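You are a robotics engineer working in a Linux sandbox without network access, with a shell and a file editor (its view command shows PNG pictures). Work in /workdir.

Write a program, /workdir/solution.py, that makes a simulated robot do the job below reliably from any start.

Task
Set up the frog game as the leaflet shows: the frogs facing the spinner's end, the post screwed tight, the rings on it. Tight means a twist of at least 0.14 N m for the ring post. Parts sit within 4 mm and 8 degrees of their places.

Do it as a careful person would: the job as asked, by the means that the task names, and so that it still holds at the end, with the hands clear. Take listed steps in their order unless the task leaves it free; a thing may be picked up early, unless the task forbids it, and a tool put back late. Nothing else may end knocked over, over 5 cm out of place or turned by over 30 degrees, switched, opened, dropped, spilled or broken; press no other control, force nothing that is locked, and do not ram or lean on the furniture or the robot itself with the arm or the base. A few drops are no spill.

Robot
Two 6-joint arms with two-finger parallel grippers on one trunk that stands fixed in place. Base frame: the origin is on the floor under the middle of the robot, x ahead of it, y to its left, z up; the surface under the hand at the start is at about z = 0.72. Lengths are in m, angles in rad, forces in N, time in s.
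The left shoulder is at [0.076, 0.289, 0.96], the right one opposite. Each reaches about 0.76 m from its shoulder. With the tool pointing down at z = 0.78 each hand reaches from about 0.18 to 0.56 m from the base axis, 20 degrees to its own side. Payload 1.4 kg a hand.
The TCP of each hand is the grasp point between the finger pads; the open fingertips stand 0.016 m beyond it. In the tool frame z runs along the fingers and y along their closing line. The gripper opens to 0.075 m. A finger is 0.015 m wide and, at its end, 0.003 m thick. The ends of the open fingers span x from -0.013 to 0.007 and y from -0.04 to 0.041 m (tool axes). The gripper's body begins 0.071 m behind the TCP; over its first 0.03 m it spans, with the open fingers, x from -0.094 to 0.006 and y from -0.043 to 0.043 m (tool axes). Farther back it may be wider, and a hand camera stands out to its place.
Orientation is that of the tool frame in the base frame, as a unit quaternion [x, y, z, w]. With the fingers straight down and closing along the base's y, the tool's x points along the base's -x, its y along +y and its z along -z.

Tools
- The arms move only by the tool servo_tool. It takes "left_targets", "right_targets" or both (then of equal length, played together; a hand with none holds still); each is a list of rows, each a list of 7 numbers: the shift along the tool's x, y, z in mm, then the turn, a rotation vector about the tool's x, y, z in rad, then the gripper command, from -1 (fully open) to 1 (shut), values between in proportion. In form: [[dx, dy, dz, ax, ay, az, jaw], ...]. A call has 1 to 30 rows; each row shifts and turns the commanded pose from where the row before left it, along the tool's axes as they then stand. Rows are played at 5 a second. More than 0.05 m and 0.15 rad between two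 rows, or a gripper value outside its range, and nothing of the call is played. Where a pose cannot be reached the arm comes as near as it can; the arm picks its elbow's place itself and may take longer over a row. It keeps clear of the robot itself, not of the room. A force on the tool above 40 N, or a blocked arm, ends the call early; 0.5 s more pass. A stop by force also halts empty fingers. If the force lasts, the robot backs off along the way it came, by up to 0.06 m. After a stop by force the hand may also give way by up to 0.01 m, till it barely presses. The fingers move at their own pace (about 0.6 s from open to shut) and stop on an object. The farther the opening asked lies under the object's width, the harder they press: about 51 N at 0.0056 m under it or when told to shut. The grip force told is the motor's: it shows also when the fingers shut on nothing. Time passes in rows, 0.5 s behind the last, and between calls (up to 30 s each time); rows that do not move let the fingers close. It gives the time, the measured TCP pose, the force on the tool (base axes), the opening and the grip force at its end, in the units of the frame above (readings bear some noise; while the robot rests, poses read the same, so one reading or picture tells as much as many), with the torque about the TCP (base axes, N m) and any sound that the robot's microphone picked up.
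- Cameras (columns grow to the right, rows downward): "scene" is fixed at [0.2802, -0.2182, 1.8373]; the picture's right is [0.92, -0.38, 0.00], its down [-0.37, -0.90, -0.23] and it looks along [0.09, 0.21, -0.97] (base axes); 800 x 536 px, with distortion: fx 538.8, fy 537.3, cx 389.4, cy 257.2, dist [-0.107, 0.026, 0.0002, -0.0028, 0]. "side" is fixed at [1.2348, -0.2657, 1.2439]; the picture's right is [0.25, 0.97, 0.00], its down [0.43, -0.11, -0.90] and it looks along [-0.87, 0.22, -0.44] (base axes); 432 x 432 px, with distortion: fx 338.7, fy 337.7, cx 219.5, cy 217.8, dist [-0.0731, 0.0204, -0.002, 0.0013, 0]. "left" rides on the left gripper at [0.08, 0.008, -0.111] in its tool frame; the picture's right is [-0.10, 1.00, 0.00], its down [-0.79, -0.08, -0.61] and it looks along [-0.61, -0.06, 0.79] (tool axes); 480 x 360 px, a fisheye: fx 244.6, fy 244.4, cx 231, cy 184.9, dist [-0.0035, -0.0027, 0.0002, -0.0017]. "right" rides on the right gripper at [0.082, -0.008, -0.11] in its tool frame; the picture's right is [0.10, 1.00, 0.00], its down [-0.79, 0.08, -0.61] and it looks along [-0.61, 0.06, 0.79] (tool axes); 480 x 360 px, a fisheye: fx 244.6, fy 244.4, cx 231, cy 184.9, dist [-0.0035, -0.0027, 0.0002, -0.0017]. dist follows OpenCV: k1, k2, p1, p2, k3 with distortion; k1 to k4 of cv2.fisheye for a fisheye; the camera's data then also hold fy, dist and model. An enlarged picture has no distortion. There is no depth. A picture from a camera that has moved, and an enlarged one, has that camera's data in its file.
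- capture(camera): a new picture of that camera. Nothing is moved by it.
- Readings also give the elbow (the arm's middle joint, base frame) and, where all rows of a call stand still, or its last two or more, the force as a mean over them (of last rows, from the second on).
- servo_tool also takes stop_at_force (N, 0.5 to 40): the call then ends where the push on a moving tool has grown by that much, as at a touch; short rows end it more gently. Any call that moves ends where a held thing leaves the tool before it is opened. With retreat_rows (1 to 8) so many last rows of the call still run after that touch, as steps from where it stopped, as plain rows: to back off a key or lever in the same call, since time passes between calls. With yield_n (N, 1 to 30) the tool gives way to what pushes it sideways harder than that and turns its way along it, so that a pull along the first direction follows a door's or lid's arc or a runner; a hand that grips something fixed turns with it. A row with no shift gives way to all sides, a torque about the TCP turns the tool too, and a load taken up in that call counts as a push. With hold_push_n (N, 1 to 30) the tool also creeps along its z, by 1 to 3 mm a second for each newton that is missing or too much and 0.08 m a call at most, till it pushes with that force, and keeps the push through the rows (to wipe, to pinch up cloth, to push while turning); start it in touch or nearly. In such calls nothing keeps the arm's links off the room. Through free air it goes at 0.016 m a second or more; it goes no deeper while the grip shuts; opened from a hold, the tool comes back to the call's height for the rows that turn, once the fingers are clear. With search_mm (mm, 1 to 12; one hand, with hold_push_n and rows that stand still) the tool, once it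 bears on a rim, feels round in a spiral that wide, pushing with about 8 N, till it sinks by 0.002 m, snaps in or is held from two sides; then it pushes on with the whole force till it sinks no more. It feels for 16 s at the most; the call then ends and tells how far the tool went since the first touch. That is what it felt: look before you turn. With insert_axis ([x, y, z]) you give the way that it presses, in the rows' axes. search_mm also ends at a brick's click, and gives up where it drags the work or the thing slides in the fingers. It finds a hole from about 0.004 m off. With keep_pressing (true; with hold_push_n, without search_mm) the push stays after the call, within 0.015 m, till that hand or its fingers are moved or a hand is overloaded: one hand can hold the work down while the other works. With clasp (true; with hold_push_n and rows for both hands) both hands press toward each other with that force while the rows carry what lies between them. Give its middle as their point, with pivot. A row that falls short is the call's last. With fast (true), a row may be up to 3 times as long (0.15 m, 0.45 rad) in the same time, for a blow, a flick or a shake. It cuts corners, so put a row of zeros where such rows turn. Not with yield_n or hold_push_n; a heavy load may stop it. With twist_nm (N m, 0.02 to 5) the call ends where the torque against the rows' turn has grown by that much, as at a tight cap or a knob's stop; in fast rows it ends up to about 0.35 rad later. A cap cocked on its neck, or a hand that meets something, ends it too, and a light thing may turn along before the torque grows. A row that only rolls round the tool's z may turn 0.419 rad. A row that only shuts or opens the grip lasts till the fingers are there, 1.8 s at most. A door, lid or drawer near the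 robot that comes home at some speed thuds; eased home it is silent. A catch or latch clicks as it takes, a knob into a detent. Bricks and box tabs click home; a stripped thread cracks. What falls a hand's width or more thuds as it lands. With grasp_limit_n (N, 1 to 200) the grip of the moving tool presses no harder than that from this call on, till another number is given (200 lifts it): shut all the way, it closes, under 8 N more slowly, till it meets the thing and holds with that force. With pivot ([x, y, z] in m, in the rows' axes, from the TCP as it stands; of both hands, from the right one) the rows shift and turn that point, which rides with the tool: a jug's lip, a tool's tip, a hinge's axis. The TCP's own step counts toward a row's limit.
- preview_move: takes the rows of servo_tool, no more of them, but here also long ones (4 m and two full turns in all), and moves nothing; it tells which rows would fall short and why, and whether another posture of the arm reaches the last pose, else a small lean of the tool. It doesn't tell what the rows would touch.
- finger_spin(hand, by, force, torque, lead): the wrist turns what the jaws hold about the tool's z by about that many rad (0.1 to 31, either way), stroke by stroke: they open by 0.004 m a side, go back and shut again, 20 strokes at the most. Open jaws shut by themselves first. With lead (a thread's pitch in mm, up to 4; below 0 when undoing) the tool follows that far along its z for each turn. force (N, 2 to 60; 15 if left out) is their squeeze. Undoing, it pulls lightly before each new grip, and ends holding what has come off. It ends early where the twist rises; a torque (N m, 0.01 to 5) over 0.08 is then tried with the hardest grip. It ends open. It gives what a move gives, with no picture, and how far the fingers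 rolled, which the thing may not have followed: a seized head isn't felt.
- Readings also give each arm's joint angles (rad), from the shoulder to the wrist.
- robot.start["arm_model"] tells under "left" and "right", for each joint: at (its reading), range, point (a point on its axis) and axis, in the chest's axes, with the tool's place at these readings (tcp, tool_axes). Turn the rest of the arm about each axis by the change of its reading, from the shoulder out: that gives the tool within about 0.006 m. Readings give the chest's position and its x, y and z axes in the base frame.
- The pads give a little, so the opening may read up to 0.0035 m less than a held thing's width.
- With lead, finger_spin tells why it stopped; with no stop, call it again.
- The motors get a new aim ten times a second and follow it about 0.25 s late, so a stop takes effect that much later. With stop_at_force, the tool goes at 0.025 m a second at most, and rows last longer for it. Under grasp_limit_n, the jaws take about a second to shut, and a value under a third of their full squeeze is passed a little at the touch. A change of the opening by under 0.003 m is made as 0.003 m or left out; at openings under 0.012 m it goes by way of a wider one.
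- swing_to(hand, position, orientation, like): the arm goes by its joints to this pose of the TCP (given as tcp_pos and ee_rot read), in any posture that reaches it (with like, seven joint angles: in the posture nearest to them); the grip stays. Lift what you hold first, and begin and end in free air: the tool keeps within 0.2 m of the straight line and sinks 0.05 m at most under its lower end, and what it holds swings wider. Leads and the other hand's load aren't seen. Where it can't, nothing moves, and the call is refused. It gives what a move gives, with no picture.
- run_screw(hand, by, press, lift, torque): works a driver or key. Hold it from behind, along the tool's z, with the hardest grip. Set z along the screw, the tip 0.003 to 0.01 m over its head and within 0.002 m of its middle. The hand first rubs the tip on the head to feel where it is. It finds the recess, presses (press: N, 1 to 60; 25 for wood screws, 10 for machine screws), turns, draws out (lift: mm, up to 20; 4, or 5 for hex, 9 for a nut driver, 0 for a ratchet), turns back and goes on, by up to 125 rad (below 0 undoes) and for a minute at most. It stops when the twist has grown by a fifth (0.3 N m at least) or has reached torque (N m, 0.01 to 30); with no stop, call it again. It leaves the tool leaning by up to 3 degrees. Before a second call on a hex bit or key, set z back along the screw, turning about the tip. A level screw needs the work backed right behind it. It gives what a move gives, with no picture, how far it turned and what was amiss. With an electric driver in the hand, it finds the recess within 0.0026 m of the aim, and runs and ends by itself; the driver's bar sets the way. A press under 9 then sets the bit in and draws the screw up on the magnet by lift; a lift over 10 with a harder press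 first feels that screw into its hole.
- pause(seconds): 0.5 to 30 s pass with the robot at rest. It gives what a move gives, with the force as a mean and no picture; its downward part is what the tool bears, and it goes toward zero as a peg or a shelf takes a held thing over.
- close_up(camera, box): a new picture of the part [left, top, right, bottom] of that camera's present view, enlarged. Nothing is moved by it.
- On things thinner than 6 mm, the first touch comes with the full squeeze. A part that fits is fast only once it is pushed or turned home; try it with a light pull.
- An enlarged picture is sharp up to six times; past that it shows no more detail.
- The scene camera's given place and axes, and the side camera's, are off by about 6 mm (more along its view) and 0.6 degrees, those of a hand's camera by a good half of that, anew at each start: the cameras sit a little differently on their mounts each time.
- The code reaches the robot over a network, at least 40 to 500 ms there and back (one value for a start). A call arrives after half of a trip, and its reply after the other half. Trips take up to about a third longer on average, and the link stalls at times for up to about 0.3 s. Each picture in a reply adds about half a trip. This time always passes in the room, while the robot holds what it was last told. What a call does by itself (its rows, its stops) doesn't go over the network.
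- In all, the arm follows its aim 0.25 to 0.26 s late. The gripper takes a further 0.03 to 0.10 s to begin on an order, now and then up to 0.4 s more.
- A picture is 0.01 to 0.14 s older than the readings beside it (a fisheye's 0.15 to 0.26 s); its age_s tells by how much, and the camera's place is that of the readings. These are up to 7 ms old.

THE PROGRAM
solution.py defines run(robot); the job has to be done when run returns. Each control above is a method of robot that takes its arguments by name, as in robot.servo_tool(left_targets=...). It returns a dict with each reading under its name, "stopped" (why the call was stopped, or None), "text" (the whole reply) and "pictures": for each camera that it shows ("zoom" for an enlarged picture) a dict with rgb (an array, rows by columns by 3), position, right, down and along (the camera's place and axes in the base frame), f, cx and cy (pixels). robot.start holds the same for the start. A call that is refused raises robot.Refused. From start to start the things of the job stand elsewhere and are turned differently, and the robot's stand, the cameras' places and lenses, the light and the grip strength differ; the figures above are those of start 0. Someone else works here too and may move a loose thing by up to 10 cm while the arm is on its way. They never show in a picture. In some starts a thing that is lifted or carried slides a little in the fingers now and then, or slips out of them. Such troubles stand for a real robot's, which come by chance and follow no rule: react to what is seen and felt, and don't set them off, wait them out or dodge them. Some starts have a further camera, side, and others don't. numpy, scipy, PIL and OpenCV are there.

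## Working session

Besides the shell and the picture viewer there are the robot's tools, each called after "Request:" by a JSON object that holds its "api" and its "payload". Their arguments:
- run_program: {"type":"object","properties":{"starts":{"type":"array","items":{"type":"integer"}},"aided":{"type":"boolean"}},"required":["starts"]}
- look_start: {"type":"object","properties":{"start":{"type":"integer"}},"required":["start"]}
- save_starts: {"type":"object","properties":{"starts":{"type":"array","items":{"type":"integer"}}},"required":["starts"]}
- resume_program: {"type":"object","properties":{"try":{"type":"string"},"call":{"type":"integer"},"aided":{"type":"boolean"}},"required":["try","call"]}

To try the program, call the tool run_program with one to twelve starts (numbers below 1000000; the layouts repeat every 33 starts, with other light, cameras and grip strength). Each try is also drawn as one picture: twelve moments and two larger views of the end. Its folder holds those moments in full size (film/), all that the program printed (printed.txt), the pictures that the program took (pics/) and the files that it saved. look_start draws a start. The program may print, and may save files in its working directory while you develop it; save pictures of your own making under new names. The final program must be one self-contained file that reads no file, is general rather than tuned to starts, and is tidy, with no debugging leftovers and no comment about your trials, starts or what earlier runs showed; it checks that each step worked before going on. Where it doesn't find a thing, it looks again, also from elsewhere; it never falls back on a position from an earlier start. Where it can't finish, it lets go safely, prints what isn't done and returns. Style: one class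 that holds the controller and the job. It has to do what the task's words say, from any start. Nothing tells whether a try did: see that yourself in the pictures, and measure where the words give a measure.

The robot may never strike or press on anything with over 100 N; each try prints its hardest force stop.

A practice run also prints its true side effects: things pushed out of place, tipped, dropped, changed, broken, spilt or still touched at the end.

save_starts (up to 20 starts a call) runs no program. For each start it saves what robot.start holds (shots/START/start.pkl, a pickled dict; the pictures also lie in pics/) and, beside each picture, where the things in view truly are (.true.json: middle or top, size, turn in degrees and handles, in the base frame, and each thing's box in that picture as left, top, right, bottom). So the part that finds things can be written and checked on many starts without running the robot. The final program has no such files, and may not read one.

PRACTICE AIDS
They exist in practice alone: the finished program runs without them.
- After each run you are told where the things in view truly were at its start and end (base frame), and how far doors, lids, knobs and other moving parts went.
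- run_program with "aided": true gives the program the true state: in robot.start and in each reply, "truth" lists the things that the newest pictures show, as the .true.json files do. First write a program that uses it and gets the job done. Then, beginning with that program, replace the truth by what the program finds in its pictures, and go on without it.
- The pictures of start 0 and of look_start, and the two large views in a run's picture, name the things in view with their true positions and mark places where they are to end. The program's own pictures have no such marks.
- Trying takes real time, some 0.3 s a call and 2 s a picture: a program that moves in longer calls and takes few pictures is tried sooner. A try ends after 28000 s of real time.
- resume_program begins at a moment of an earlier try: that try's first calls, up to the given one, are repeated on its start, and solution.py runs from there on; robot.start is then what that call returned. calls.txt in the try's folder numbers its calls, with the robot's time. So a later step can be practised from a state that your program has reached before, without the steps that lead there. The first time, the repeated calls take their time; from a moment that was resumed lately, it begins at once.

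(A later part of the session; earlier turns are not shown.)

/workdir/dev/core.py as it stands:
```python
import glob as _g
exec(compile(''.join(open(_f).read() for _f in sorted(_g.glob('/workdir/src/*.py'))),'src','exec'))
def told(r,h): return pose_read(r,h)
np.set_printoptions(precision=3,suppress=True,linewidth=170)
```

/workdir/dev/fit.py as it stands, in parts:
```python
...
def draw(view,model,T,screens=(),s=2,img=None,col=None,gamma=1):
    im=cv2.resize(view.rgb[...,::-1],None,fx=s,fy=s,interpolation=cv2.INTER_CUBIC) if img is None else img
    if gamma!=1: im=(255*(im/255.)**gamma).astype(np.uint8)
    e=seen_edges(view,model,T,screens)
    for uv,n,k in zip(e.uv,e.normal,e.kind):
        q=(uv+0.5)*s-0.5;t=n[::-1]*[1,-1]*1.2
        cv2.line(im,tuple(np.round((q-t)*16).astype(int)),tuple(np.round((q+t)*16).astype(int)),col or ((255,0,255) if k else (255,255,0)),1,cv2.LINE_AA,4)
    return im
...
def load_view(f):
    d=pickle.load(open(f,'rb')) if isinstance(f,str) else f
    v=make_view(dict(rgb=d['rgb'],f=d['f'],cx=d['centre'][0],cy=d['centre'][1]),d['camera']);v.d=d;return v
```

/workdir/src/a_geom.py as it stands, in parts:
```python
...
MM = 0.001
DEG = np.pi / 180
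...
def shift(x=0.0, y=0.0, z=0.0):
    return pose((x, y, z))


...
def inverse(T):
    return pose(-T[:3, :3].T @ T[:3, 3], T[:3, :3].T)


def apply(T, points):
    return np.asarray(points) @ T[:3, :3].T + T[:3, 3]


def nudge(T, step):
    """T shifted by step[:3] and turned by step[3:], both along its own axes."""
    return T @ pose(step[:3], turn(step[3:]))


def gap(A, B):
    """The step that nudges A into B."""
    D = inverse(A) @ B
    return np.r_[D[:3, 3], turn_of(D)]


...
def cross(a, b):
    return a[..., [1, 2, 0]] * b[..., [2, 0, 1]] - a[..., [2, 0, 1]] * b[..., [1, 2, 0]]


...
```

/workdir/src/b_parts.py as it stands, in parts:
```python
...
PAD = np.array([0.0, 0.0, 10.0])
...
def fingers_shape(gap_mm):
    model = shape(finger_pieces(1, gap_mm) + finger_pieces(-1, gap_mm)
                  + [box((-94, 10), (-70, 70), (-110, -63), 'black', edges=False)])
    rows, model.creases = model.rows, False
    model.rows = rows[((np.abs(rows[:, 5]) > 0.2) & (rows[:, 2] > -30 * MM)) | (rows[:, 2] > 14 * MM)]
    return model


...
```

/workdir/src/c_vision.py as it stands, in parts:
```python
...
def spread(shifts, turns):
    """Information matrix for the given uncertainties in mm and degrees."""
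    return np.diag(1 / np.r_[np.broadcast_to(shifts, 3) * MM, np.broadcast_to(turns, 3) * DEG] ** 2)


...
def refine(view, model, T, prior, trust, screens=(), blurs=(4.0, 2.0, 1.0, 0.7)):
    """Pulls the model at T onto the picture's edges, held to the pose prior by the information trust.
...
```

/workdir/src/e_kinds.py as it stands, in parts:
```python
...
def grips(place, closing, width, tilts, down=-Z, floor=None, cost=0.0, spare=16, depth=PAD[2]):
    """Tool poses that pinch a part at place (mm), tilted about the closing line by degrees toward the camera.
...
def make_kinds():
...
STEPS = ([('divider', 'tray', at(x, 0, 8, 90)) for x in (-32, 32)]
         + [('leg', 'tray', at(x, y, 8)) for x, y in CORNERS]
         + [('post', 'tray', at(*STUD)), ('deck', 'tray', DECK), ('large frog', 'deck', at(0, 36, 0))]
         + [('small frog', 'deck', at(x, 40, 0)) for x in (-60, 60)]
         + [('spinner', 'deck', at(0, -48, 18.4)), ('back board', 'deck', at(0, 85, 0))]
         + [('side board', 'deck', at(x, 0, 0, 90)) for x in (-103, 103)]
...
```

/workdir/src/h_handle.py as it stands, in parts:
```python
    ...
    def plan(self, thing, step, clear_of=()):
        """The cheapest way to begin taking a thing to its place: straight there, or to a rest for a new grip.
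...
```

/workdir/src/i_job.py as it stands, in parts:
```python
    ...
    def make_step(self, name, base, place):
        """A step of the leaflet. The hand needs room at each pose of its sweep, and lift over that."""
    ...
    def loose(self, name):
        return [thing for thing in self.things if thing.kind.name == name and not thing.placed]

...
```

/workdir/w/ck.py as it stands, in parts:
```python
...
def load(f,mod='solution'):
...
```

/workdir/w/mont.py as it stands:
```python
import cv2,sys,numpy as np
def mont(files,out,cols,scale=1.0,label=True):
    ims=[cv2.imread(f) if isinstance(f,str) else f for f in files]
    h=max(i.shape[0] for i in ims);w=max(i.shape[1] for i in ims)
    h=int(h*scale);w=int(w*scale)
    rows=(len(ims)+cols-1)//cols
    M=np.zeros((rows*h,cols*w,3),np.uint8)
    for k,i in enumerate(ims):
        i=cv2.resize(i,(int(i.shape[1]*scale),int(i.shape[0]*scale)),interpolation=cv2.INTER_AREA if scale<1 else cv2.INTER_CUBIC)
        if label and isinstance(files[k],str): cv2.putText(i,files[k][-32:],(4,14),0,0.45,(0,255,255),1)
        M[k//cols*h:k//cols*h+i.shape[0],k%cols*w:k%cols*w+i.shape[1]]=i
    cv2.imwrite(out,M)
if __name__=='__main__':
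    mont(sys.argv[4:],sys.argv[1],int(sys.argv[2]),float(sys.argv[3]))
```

View /tmp/m.png

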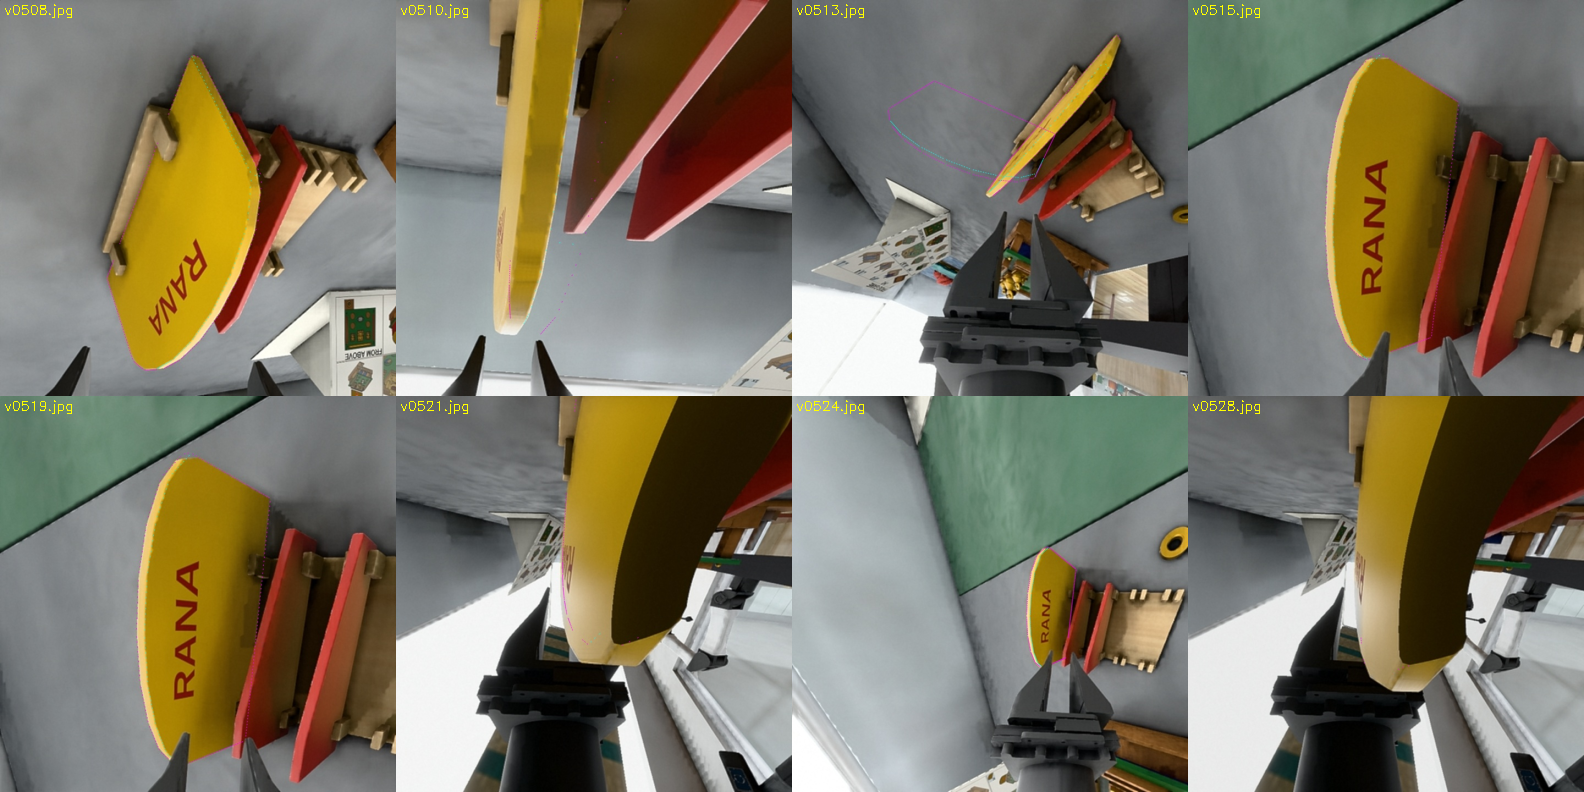

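```bash
cd /workdir && cat w/ck.py dev/fit.py | head -90
```

```text
"""load a checkpoint offline"""
import sys,os,pickle,glob
import numpy as np
def load(f,mod='solution'):
    sys.path.insert(0,'/workdir')
    cwd=os.getcwd();os.makedirs('/tmp/ck',exist_ok=True);os.chdir('/tmp/ck')
    S=__import__(mod);os.chdir(cwd)
    g=S.FrogGame.__new__(S.FrogGame);g.kinds=S.make_kinds()
    u=S._U(open(f,'rb'));u.kinds=g.kinds;n,tag,st=u.load();vars(g).update(st);g.plate=S.relief(S.trunk_shape(),np.eye(4))
    for t in g.things:t.relief=None
    if abs(g.tray.T[2,3]-S.TABLE)<0.001:
        for t in g.things:
            if t.placed:t.T=S.shift(z=0.002)@t.T
        for a in g.arms:a.base=S.shift(z=0.002)@a.base
    g.note=lambda *a,**k:None
    return S,g
import sys;sys.path.insert(0,'/workdir/dev');sys.path.insert(0,'/workdir/w')
from core import *
from scipy.spatial import cKDTree
from mont import mont
import pickle
def draw(view,model,T,screens=(),s=2,img=None,col=None,gamma=1):
    im=cv2.resize(view.rgb[...,::-1],None,fx=s,fy=s,interpolation=cv2.INTER_CUBIC) if img is None else img
    if gamma!=1: im=(255*(im/255.)**gamma).astype(np.uint8)
    e=seen_edges(view,model,T,screens)
    for uv,n,k in zip(e.uv,e.normal,e.kind):
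        q=(uv+0.5)*s-0.5;t=n[::-1]*[1,-1]*1.2
        cv2.line(im,tuple(np.round((q-t)*16).astype(int)),tuple(np.round((q+t)*16).astype(int)),col or ((255,0,255) if k else (255,255,0)),1,cv2.LINE_AA,4)
    return im
def bundle(fn,p,free,groups,blurs=(6,4,3,2,1.5,1,1),sig=3.0,kinds=(0,1)):
    """groups: Record(T,prior,trust,pics=[Record(view,arg,pre(optional 4x4),screens)]); model=fn(p,arg); pose in camera = pre@T"""
    p=dict(p);p0=dict(p);n=len(free)
    for blur in blurs:
        cache={}
        def M(k,arg):
            if (k,arg) not in cache: cache[k,arg]=fn(p if k is None else {**p,k:p[k]+0.02},arg)
            return cache[k,arg]
        data=[]
        for gi,g in enumerate(groups):
            for c in g.pics:
                T=getattr(c,'pre',np.eye(4))@g.T
                e=seen_edges(c.view,M(None,c.arg),T,getattr(c,'screens',()))
                if len(e.uv)<5:continue
                off,worth=edge_candidates(c.view,e,int(2.5*blur+2));worth=worth*np.isin(e.kind,kinds)[:,None];D=[]
                for k in free:
                    e2=seen_edges(c.view,M(k,c.arg),T,());d,i=cKDTree(np.c_[e2.uv,e2.normal*10]).query(np.c_[e.uv,e.normal*10])
                    D.append(np.where(d<0.8,np.sum((e2.uv[i]-e.uv)*e.normal,1),0)/0.02)
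                J=np.zeros((len(off),n+6*len(groups)));J[:,:n]=np.array(D).T if n else 0;J[:,n+6*gi:n+6*gi+6]=edge_slopes(c.view,T,e.points,e.normal)
                data.append((J,off,worth,gi))
        J=np.concatenate([d[0] for d in data]);off=np.concatenate([d[1] for d in data]);worth=np.concatenate([d[2] for d in data])
        A0=np.zeros((J.shape[1],)*2);b0=np.zeros(J.shape[1]);A0[:n,:n]=np.eye(n)/sig**2;b0[:n]=[(p0[k]-p[k])/sig**2 for k in free]
        for gi,g in enumerate(groups):
            s=slice(n+6*gi,n+6*gi+6);A0[s,s]=g.trust;b0[s]=g.trust@gap(g.T,g.prior)
        x=np.zeros(J.shape[1])
        for _ in range(6):
            miss=off-(J@x)[:,None];pull=worth*np.exp(-0.5*(miss/blur)**2);w=pull.sum(1)/(pull.sum(1)+0.15)/(1.0*max(1,blur))**2
            m=np.sum(pull*off,1)/(pull.sum(1)+1e-9);A=A0+(J.T*w)@J;x=np.linalg.solve(A,b0+J.T@(w*m))
        for k,v in zip(free,x):p[k]+=float(v)
        for gi,g in enumerate(groups):g.T=nudge(g.T,x[n+6*gi:n+6*gi+6])
    sd=np.sqrt(np.diag(np.linalg.inv(A)))
    sup=np.minimum(pull.max(1)/0.45,1);i=0;o=[]
    for d in data:o.append(round(float(sup[i:i+len(d[1])].mean()),2));i+=len(d[1])
    print(o);print(', '.join(f'{k}={p[k]:.2f}({s:.2f})' for k,s in zip(free,sd)))
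    return p
def locate(view,m,T,reach=70,yaws=(-8,-4,0,4,8),scale=3,screens=(),trust=None):
    best=sorted([slide(view,m,nudge(T,np.array([0,0,0,0,0,y*DEG])),reach,scale,screens) for y in yaws],key=lambda b:-b[0])
    return max([refine(view,m,U,U,spread(20,4) if trust is None else trust,screens,(8,5,3,2,1,0.8)) for sc,U in best[:3]],key=lambda r:r.support)
import json,glob
def load_pic(png):
    p=json.load(open(png[:-4]+'.json'));p['rgb']=cv2.imread(png)[...,::-1].copy();return p
def load_view(f):
    d=pickle.load(open(f,'rb')) if isinstance(f,str) else f
    v=make_view(dict(rgb=d['rgb'],f=d['f'],cx=d['centre'][0],cy=d['centre'][1]),d['camera']);v.d=d;return v
```

```bash
cd /workdir && cat > w/t39.py <<'E'
import sys;sys.path[:0]=['w','dev']
from fit import *
from ck import load
S,g=load(glob.glob('runs/039*/ck_0506*')[0])
L={e['n']:e for e in pickle.load(open(glob.glob('runs/039*/log.pkl')[0],'rb'))}
arm=g.arms[1];bb=g.loose('back board')[0];k=bb.kind
v=load_view(glob.glob('runs/039*/v0510.pkl')[0]);T=[T for n,T in v.d['things'] if n=='back board'][0]
tool=v.d['arms']['right'][0]
print('tool in board',(inverse(T)@tool).round(3))
C=tool.copy()
for r in L[512]['kw']['right_targets']:
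    C=nudge(C,np.r_[np.array(r[:3])*MM,r[3:6]])
    p=apply(inverse(T)@C,arm.body.points+arm.body.opening*0.022)
    d=np.maximum.reduceat(p@k.model.planes[:,:3].T+k.model.planes[:,3],k.model.starts,axis=1).min()
    print(((inverse(T)@C)[:3,3]*1e3).round(),round(d*1e3,1))
print(L[512]['reply']['right_contact_force'])
for y in range(-9,10,3):
    U=T@shift(y=y*MM)
    f=refine(v,k.model,U,U,spread((1,3,1),(1,0.3,1)),(),(6,4,2.5,1.4,0.8));print(y,round(f.support,2),f.count,(gap(T,f.T)/([MM]*3+[DEG]*3)).round(1))
E
python3 w/t39.py
```

```text
tool in board [[-0.27 -0.01  0.96 -0.02]
 [-0.02  1.    0.01  0.  ]
 [-0.96 -0.01 -0.27  0.13]
 [ 0.    0.    0.    1.  ]]
[-10.  -7. 132.] 5.6
[ -5. -11. 126.] -1.8
[ -1. -16. 121.] -2.8
[  2. -21. 117.] 0.1
[  5. -26. 114.] 1.4
[  6. -31. 113.] 1.8
[  7. -36. 113.] 5.8
[  7. -41. 113.] 5.0
[  6. -45. 115.] 8.0
[  4. -48. 119.] 12.2
[  1. -51. 123.] 16.3
[ -3. -54. 128.] 20.2
[ -9. -55. 135.] 23.8
[-16. -56. 143.] 32.2
[-24. -55. 153.] 35.8
[-29. -55. 159.] 37.1
[-31. -54. 161.] 37.7
[-32. -54. 162.] 38.4
[-8.4, 0.7, -2.0]
-9 0.36 52 [ 1.4 -9.5 -1.1 -2.4  0.3  2. ]
-6 0.89 50 [-0.1 -3.1  0.3 -0.4  0.1  1.3]
-3 0.89 50 [ 0.1 -2.9  0.3 -0.4  0.1  1.4]
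0 0.42 98 [-1.   1.8  1.2 -0.3 -0.1  0.8]
3 0.41 101 [-1.   1.9  1.3 -0.3 -0.1  0.9]
6 0.31 148 [-0.8  4.4 -0.2 -0.1  0.   0.3]
9 0.29 148 [-0.9  4.8 -0.2 -0.1  0.   0. ]
```

```bash
cd /workdir && awk '/checkpoint 3 /,/checkpoint 4 /' runs/039*/trace.txt | cut -c1-150
```

```text
== checkpoint 3 call 145 cpu 86
[145 308s] plan leg hand=left cost=2.09 rest=False tilt=42.0 rough=False
[147 313s] locate leg sup=0.99 n=159 sh=0.85 off=[-3.14 -4.31 -0.85 -0.65 -0.32 -0.28]
[150 317s] at grip miss=[ 0.72  0.41  0.67 -0.24  0.11  0.19]
[151 318s] shut width=17.0 force=54.7 miss=[ 0.6  -0.37  0.6  -0.02 -0.06  0.04]
[154 324s] held leg sup=0.99 n=120 sh=0.79 off=[ 0.46  0.73  1.06  1.4  -0.24  0.1 ] slid=True
[154 324s] locate tray sup=0.87 n=219 sh=0.25 off=[ 0.98  4.6  -0.01 -0.12  0.02  0.46]
[156 327s] held leg sup=0.99 n=120 sh=0.79 off=[ 0.06  0.33 -0.08  0.04  0.01  0.07] slid=True
[156 327s] locate tray sup=0.89 n=198 sh=0.22 off=[ 1.19 -0.32  0.33 -0.01  0.01  0.01]
[160 332s] over     low=[-2.05 -2.47 30.43] high=[-1.83 -2.48 33.19] rot=[ 7.96 -8.79  0.65] sides=[-1 -1]
[161 334s] landed   low=[-4.71 -3.24 27.41] high=[-4.47 -3.26 30.32] rot=[ 8.23 -9.3   0.74] sides=[-1 -1]
[162 336s] corner   low=[ 2.72 -0.36 25.32] high=[ 2.93 -0.39 28.07] rot=[ 8.43 -8.75  0.75] sides=[-1 -1]
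[163 338s] level    low=[ 2.68  0.02 26.06] high=[ 2.68 -0.11 25.96] rot=[8.68 0.34 0.38] sides=[-1 -1]
[164 339s] edge     low=[ 0.66  1.26 25.72] high=[ 0.66  1.25 25.56] rot=[7.98 0.5  0.02] sides=[-1 -1]
[165 341s] upright  low=[ 1.96  0.67 27.51] high=[ 1.96  0.64 27.27] rot=[-0.21  0.76  0.1 ] sides=[-1 -1]
[169 346s] held leg sup=0.96 n=132 sh=0.84 off=[ 0.   -1.68  0.07 -5.82  0.17 -0.02] slid=True
[169 346s] locate tray sup=0.89 n=202 sh=0.23 off=[-0.5  -0.73 -0.92 -0.28  0.05 -0.24]
[174 353s] over     low=[-3.84 -2.09 30.88] high=[-3.62 -2.12 33.67] rot=[-7.91 -8.92 -0.74] sides=[-1  1]
[175 354s] landed   low=[-3.99 -1.82 28.78] high=[-3.76 -1.8  31.66] rot=[-7.78 -9.21 -0.56] sides=[-1  1]
[176 357s] corner   low=[ 1.97 -3.82 20.74] high=[ 2.18 -3.86 23.54] rot=[-8.63 -8.9  -0.81] sides=[-1  1]
[177 358s] level    low=[ 2.79 -4.49 16.33] high=[ 2.79 -4.62 16.25] rot=[-8.83  0.26 -0.39] sides=[-1  1]
[178 360s] edge     low=[ 1.63 -4.01 16.87] high=[ 1.63 -4.05 16.78] rot=[-8.97  0.32 -0.11] sides=[-1  1]
[179 362s] upright  low=[ 1.15 -3.4  12.96] high=[ 1.15 -3.45 13.01] rot=[-1.1  -0.17 -0.16] sides=[-1  1]
[180 364s] home     low=[ 1.64 -3.43 10.78] high=[ 1.64 -3.45 10.64] rot=[-0.55  0.45 -0.07] sides=[-1  1]
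[181 370s] jiggled  low=[ 2.21 -1.97  8.68] high=[ 2.21 -2.05  8.51] rot=[-0.46  0.52 -0.26] sides=[-1  1]
[185 376s] held leg sup=1.00 n=122 sh=0.80 off=[-0.33  1.03  0.1   4.79  0.14  0.02] slid=True
[185 376s] locate tray sup=0.89 n=203 sh=0.23 off=[ 1.6  -0.74  0.6   0.03  0.03 -0.45]
[187 378s] held leg sup=0.96 n=122 sh=0.80 off=[ 0.03 -0.18  0.05  0.37 -0.04 -0.01] slid=True
[187 378s] locate tray sup=0.88 n=200 sh=0.23 off=[-0.71  0.51  0.38  0.    0.09  0.11]
[188 379s] over     low=[-3.27 -2.62 31.5 ] high=[-3.05 -2.62 34.34] rot=[ 7.94  9.06 -0.64] sides=[ 1 -1]
[189 381s] landed   low=[-4.63 -1.26 26.7 ] high=[-4.39 -1.24 29.61] rot=[ 7.64  9.27 -0.55] sides=[ 1 -1]
[190 383s] corner   low=[ 2.64  2.02 25.61] high=[ 2.88  2.02 28.54] rot=[ 7.76  9.34 -0.63] sides=[ 1 -1]
[191 385s] level    low=[ 3.25  1.24 26.94] high=[ 3.25  1.23 26.92] rot=[ 8.03 -0.08 -0.02] sides=[ 1 -1]
[192 386s] edge     low=[ 0.61  0.53 26.27] high=[ 0.61  0.58 26.29] rot=[8.01 0.07 0.15] sides=[ 1 -1]
[193 388s] upright  low=[-0.25  0.48 27.54] high=[-0.25  0.5  27.52] rot=[-0.17 -0.06  0.08] sides=[ 1 -1]
[197 393s] held leg sup=0.98 n=132 sh=0.84 off=[-0.14 -1.38  0.17 -4.93  0.25 -0.03] slid=True
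[197 393s] locate tray sup=0.88 n=210 sh=0.24 off=[ 0.38 -0.62 -0.06 -0.09  0.05 -0.22]
[199 396s] held leg sup=1.00 n=120 sh=0.79 off=[-0.02  1.63 -0.13  4.51 -0.1   0.06] slid=True
[199 396s] locate tray sup=0.89 n=189 sh=0.21 off=[ 0.02 -0.11  0.41 -0.07  0.01  0.13]
[200 398s] over     low=[-2.81 -3.13 31.79] high=[-2.6  -3.16 34.53] rot=[ 8.25 -8.73  0.73] sides=[-1 -1]
[201 400s] landed   low=[-4.34 -4.22 27.43] high=[-4.11 -4.22 30.29] rot=[ 8.5  -9.13  0.68] sides=[-1 -1]
[202 402s] corner   low=[ 2.78 -1.68 25.45] high=[ 2.98 -1.73 28.16] rot=[ 8.71 -8.64  0.81] sides=[-1 -1]
[203 404s] level    low=[ 2.98 -1.3  25.81] high=[ 2.98 -1.45 25.76] rot=[8.47 0.2  0.47] sides=[-1 -1]
[204 405s] edge     low=[ 0.19  0.77 25.34] high=[ 0.19  0.74 25.27] rot=[8.19 0.23 0.08] sides=[-1 -1]
[205 407s] upright  low=[ 1.48 -0.36 27.26] high=[ 1.48 -0.41 27.19] rot=[0.51 0.2  0.14] sides=[-1 -1]
[209 412s] held leg sup=0.97 n=122 sh=0.80 off=[ 0.24 -0.21 -0.05 -0.08 -0.18 -0.01] slid=True
[209 412s] locate tray sup=0.86 n=205 sh=0.23 off=[ 0.12 -0.81 -0.98 -0.25 -0.02 -0.54]
[211 416s] over     low=[-4.15 -2.15 30.11] high=[-3.92 -2.15 32.96] rot=[-8.03 -9.1  -0.66] sides=[-1  1]
[212 417s] landed   low=[-5.5  -1.18 29.04] high=[-5.27 -1.19 31.87] rot=[-7.4  -9.06 -0.64] sides=[-1  1]
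[213 420s] corner   low=[ 3.26 -2.32 20.89] high=[ 3.46 -2.34 23.58] rot=[-8.48 -8.58 -0.69] sides=[-1  1]
[214 421s] level    low=[ 3.54 -3.15 19.91] high=[ 3.54 -3.21 19.76] rot=[-8.9   0.5  -0.15] sides=[-1  1]
[215 423s] edge     low=[ 1.86 -2.75 20.48] high=[ 1.87 -2.8  20.35] rot=[-8.58  0.44 -0.1 ] sides=[-1  1]
[216 425s] upright  low=[-0.2  -3.4  14.19] high=[-0.2  -3.47 14.07] rot=[-0.92  0.41 -0.2 ] sides=[-1  1]
[217 427s] home     low=[ 1.29 -2.49  1.48] high=[ 1.29 -2.49  1.34] rot=[-0.64  0.48  0.01] sides=[-1  1]
[220 430s] locate tray sup=0.96 n=123 sh=0.14 off=[-0.9  -1.88  1.19  0.11 -0.08  0.32]
[220 430s] inspect sup=0.91 n=143 sh=0.76 off=[ 0.01 -0.18 -0.18 -0.32  0.02  0.  ]
[220 430s]   other sup=0.97 n=138 sh=0.75 off=[-0.06  0.44 -2.52 -5.38  0.18  0.12] z=[0.49 0.1  3.39] astray=False
== checkpoint 4 call 220 cpu 97
```

```bash
cd /workdir && cat > w/t39b.py <<'E'
import sys;sys.path[:0]=['w','dev']
from fit import *
K=make_kinds();k=K['leg'];ims=[]
from ck import load
S,g=load(glob.glob('runs/039*/ck_0145*')[0]);arm=g.arms[0]
leg=[t for t in g.things if t.kind.name=='leg' and not t.placed]
step=g.make_step(*STEPS[3]);p=min((g.plan(t,step) for t in leg),key=lambda p:p.cost)
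taken=inverse(k.grips[p.grip])@inverse(p.turn)
for n in (154,156,169,185,197,199,209):
    v=load_view(glob.glob(f'runs/039*/v{n:04d}.pkl')[0]);tool,w=v.d['arms']['left']
    sc=[(fingers_shape(round(w/MM*2)/2),tool)];T=tool@taken
    slopes = np.eye(6);slopes[:3, 3:] = np.cross(np.eye(3), apply(inverse(taken), PAD * MM)).T
    slopes = np.kron(np.eye(2), taken[:3, :3]) @ slopes
    im=None
    for trust, blurs,col in ((spread((1.2, 0.4, 1.5), (0.4, 0.5, 0.4)), (4, 2.5, 1.5, 0.8),(0,255,0)),(spread((4, 0.4, 4), (0.5, 4, 0.5)), (12, 8, 5, 3, 2, 1.3, 0.8),(255,0,255))):
        f=refine(v,k.model,T,T,slopes.T@trust@slopes,sc,blurs);print(n,round(f.support,2),f.count,(gap(T,f.T)/([MM]*3+[DEG]*3)).round(1),end=' | ')
        im=draw(v,k.model,f.T,sc,2,im,col)
    print();ims.append(im)
cv2.imwrite('/tmp/m.png',np.hstack([ims[0],ims[2]]))
E
python3 w/t39b.py
```

```text
154 0.89 130 [ 0.4 -0.2  2.1 -0.5 -0.2  0.1] | 154 0.99 120 [ 0.5  0.7  1.9  1.3 -0.2  0.1] | 
156 0.95 124 [ 0.5  0.   2.2 -0.4 -0.2  0.1] | 156 0.97 132 [ 0.5 -0.4  1.9 -4.2 -0.   0.1] | 
169 0.93 126 [ 0.5 -0.2  2.1 -0.4 -0.2  0. ] | 169 0.96 132 [ 0.5 -0.7  1.9 -4.5 -0.1  0. ] | 
185 0.94 126 [ 0.2 -0.5  2.3 -0.5  0.1  0. ] | 185 1.0 122 [0.2 0.3 1.9 0.8 0.  0.1] | 
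197 0.95 126 [ 0.1 -0.7  2.3 -0.5  0.1  0. ] | 197 0.98 132 [ 0.1 -1.2  2.1 -4.2  0.3  0. ] | 
199 0.94 126 [ 0.1 -0.6  2.3 -0.5  0.2  0. ] | 199 0.86 134 [-0.3 -9.7  2.  -3.4  0.3  0.1] | 
209 0.92 126 [ 0.3 -0.6  2.2 -0.5 -0.   0. ] | 209 0.97 122 [ 0.3  0.3  1.8  0.3 -0.   0. ] | 
```

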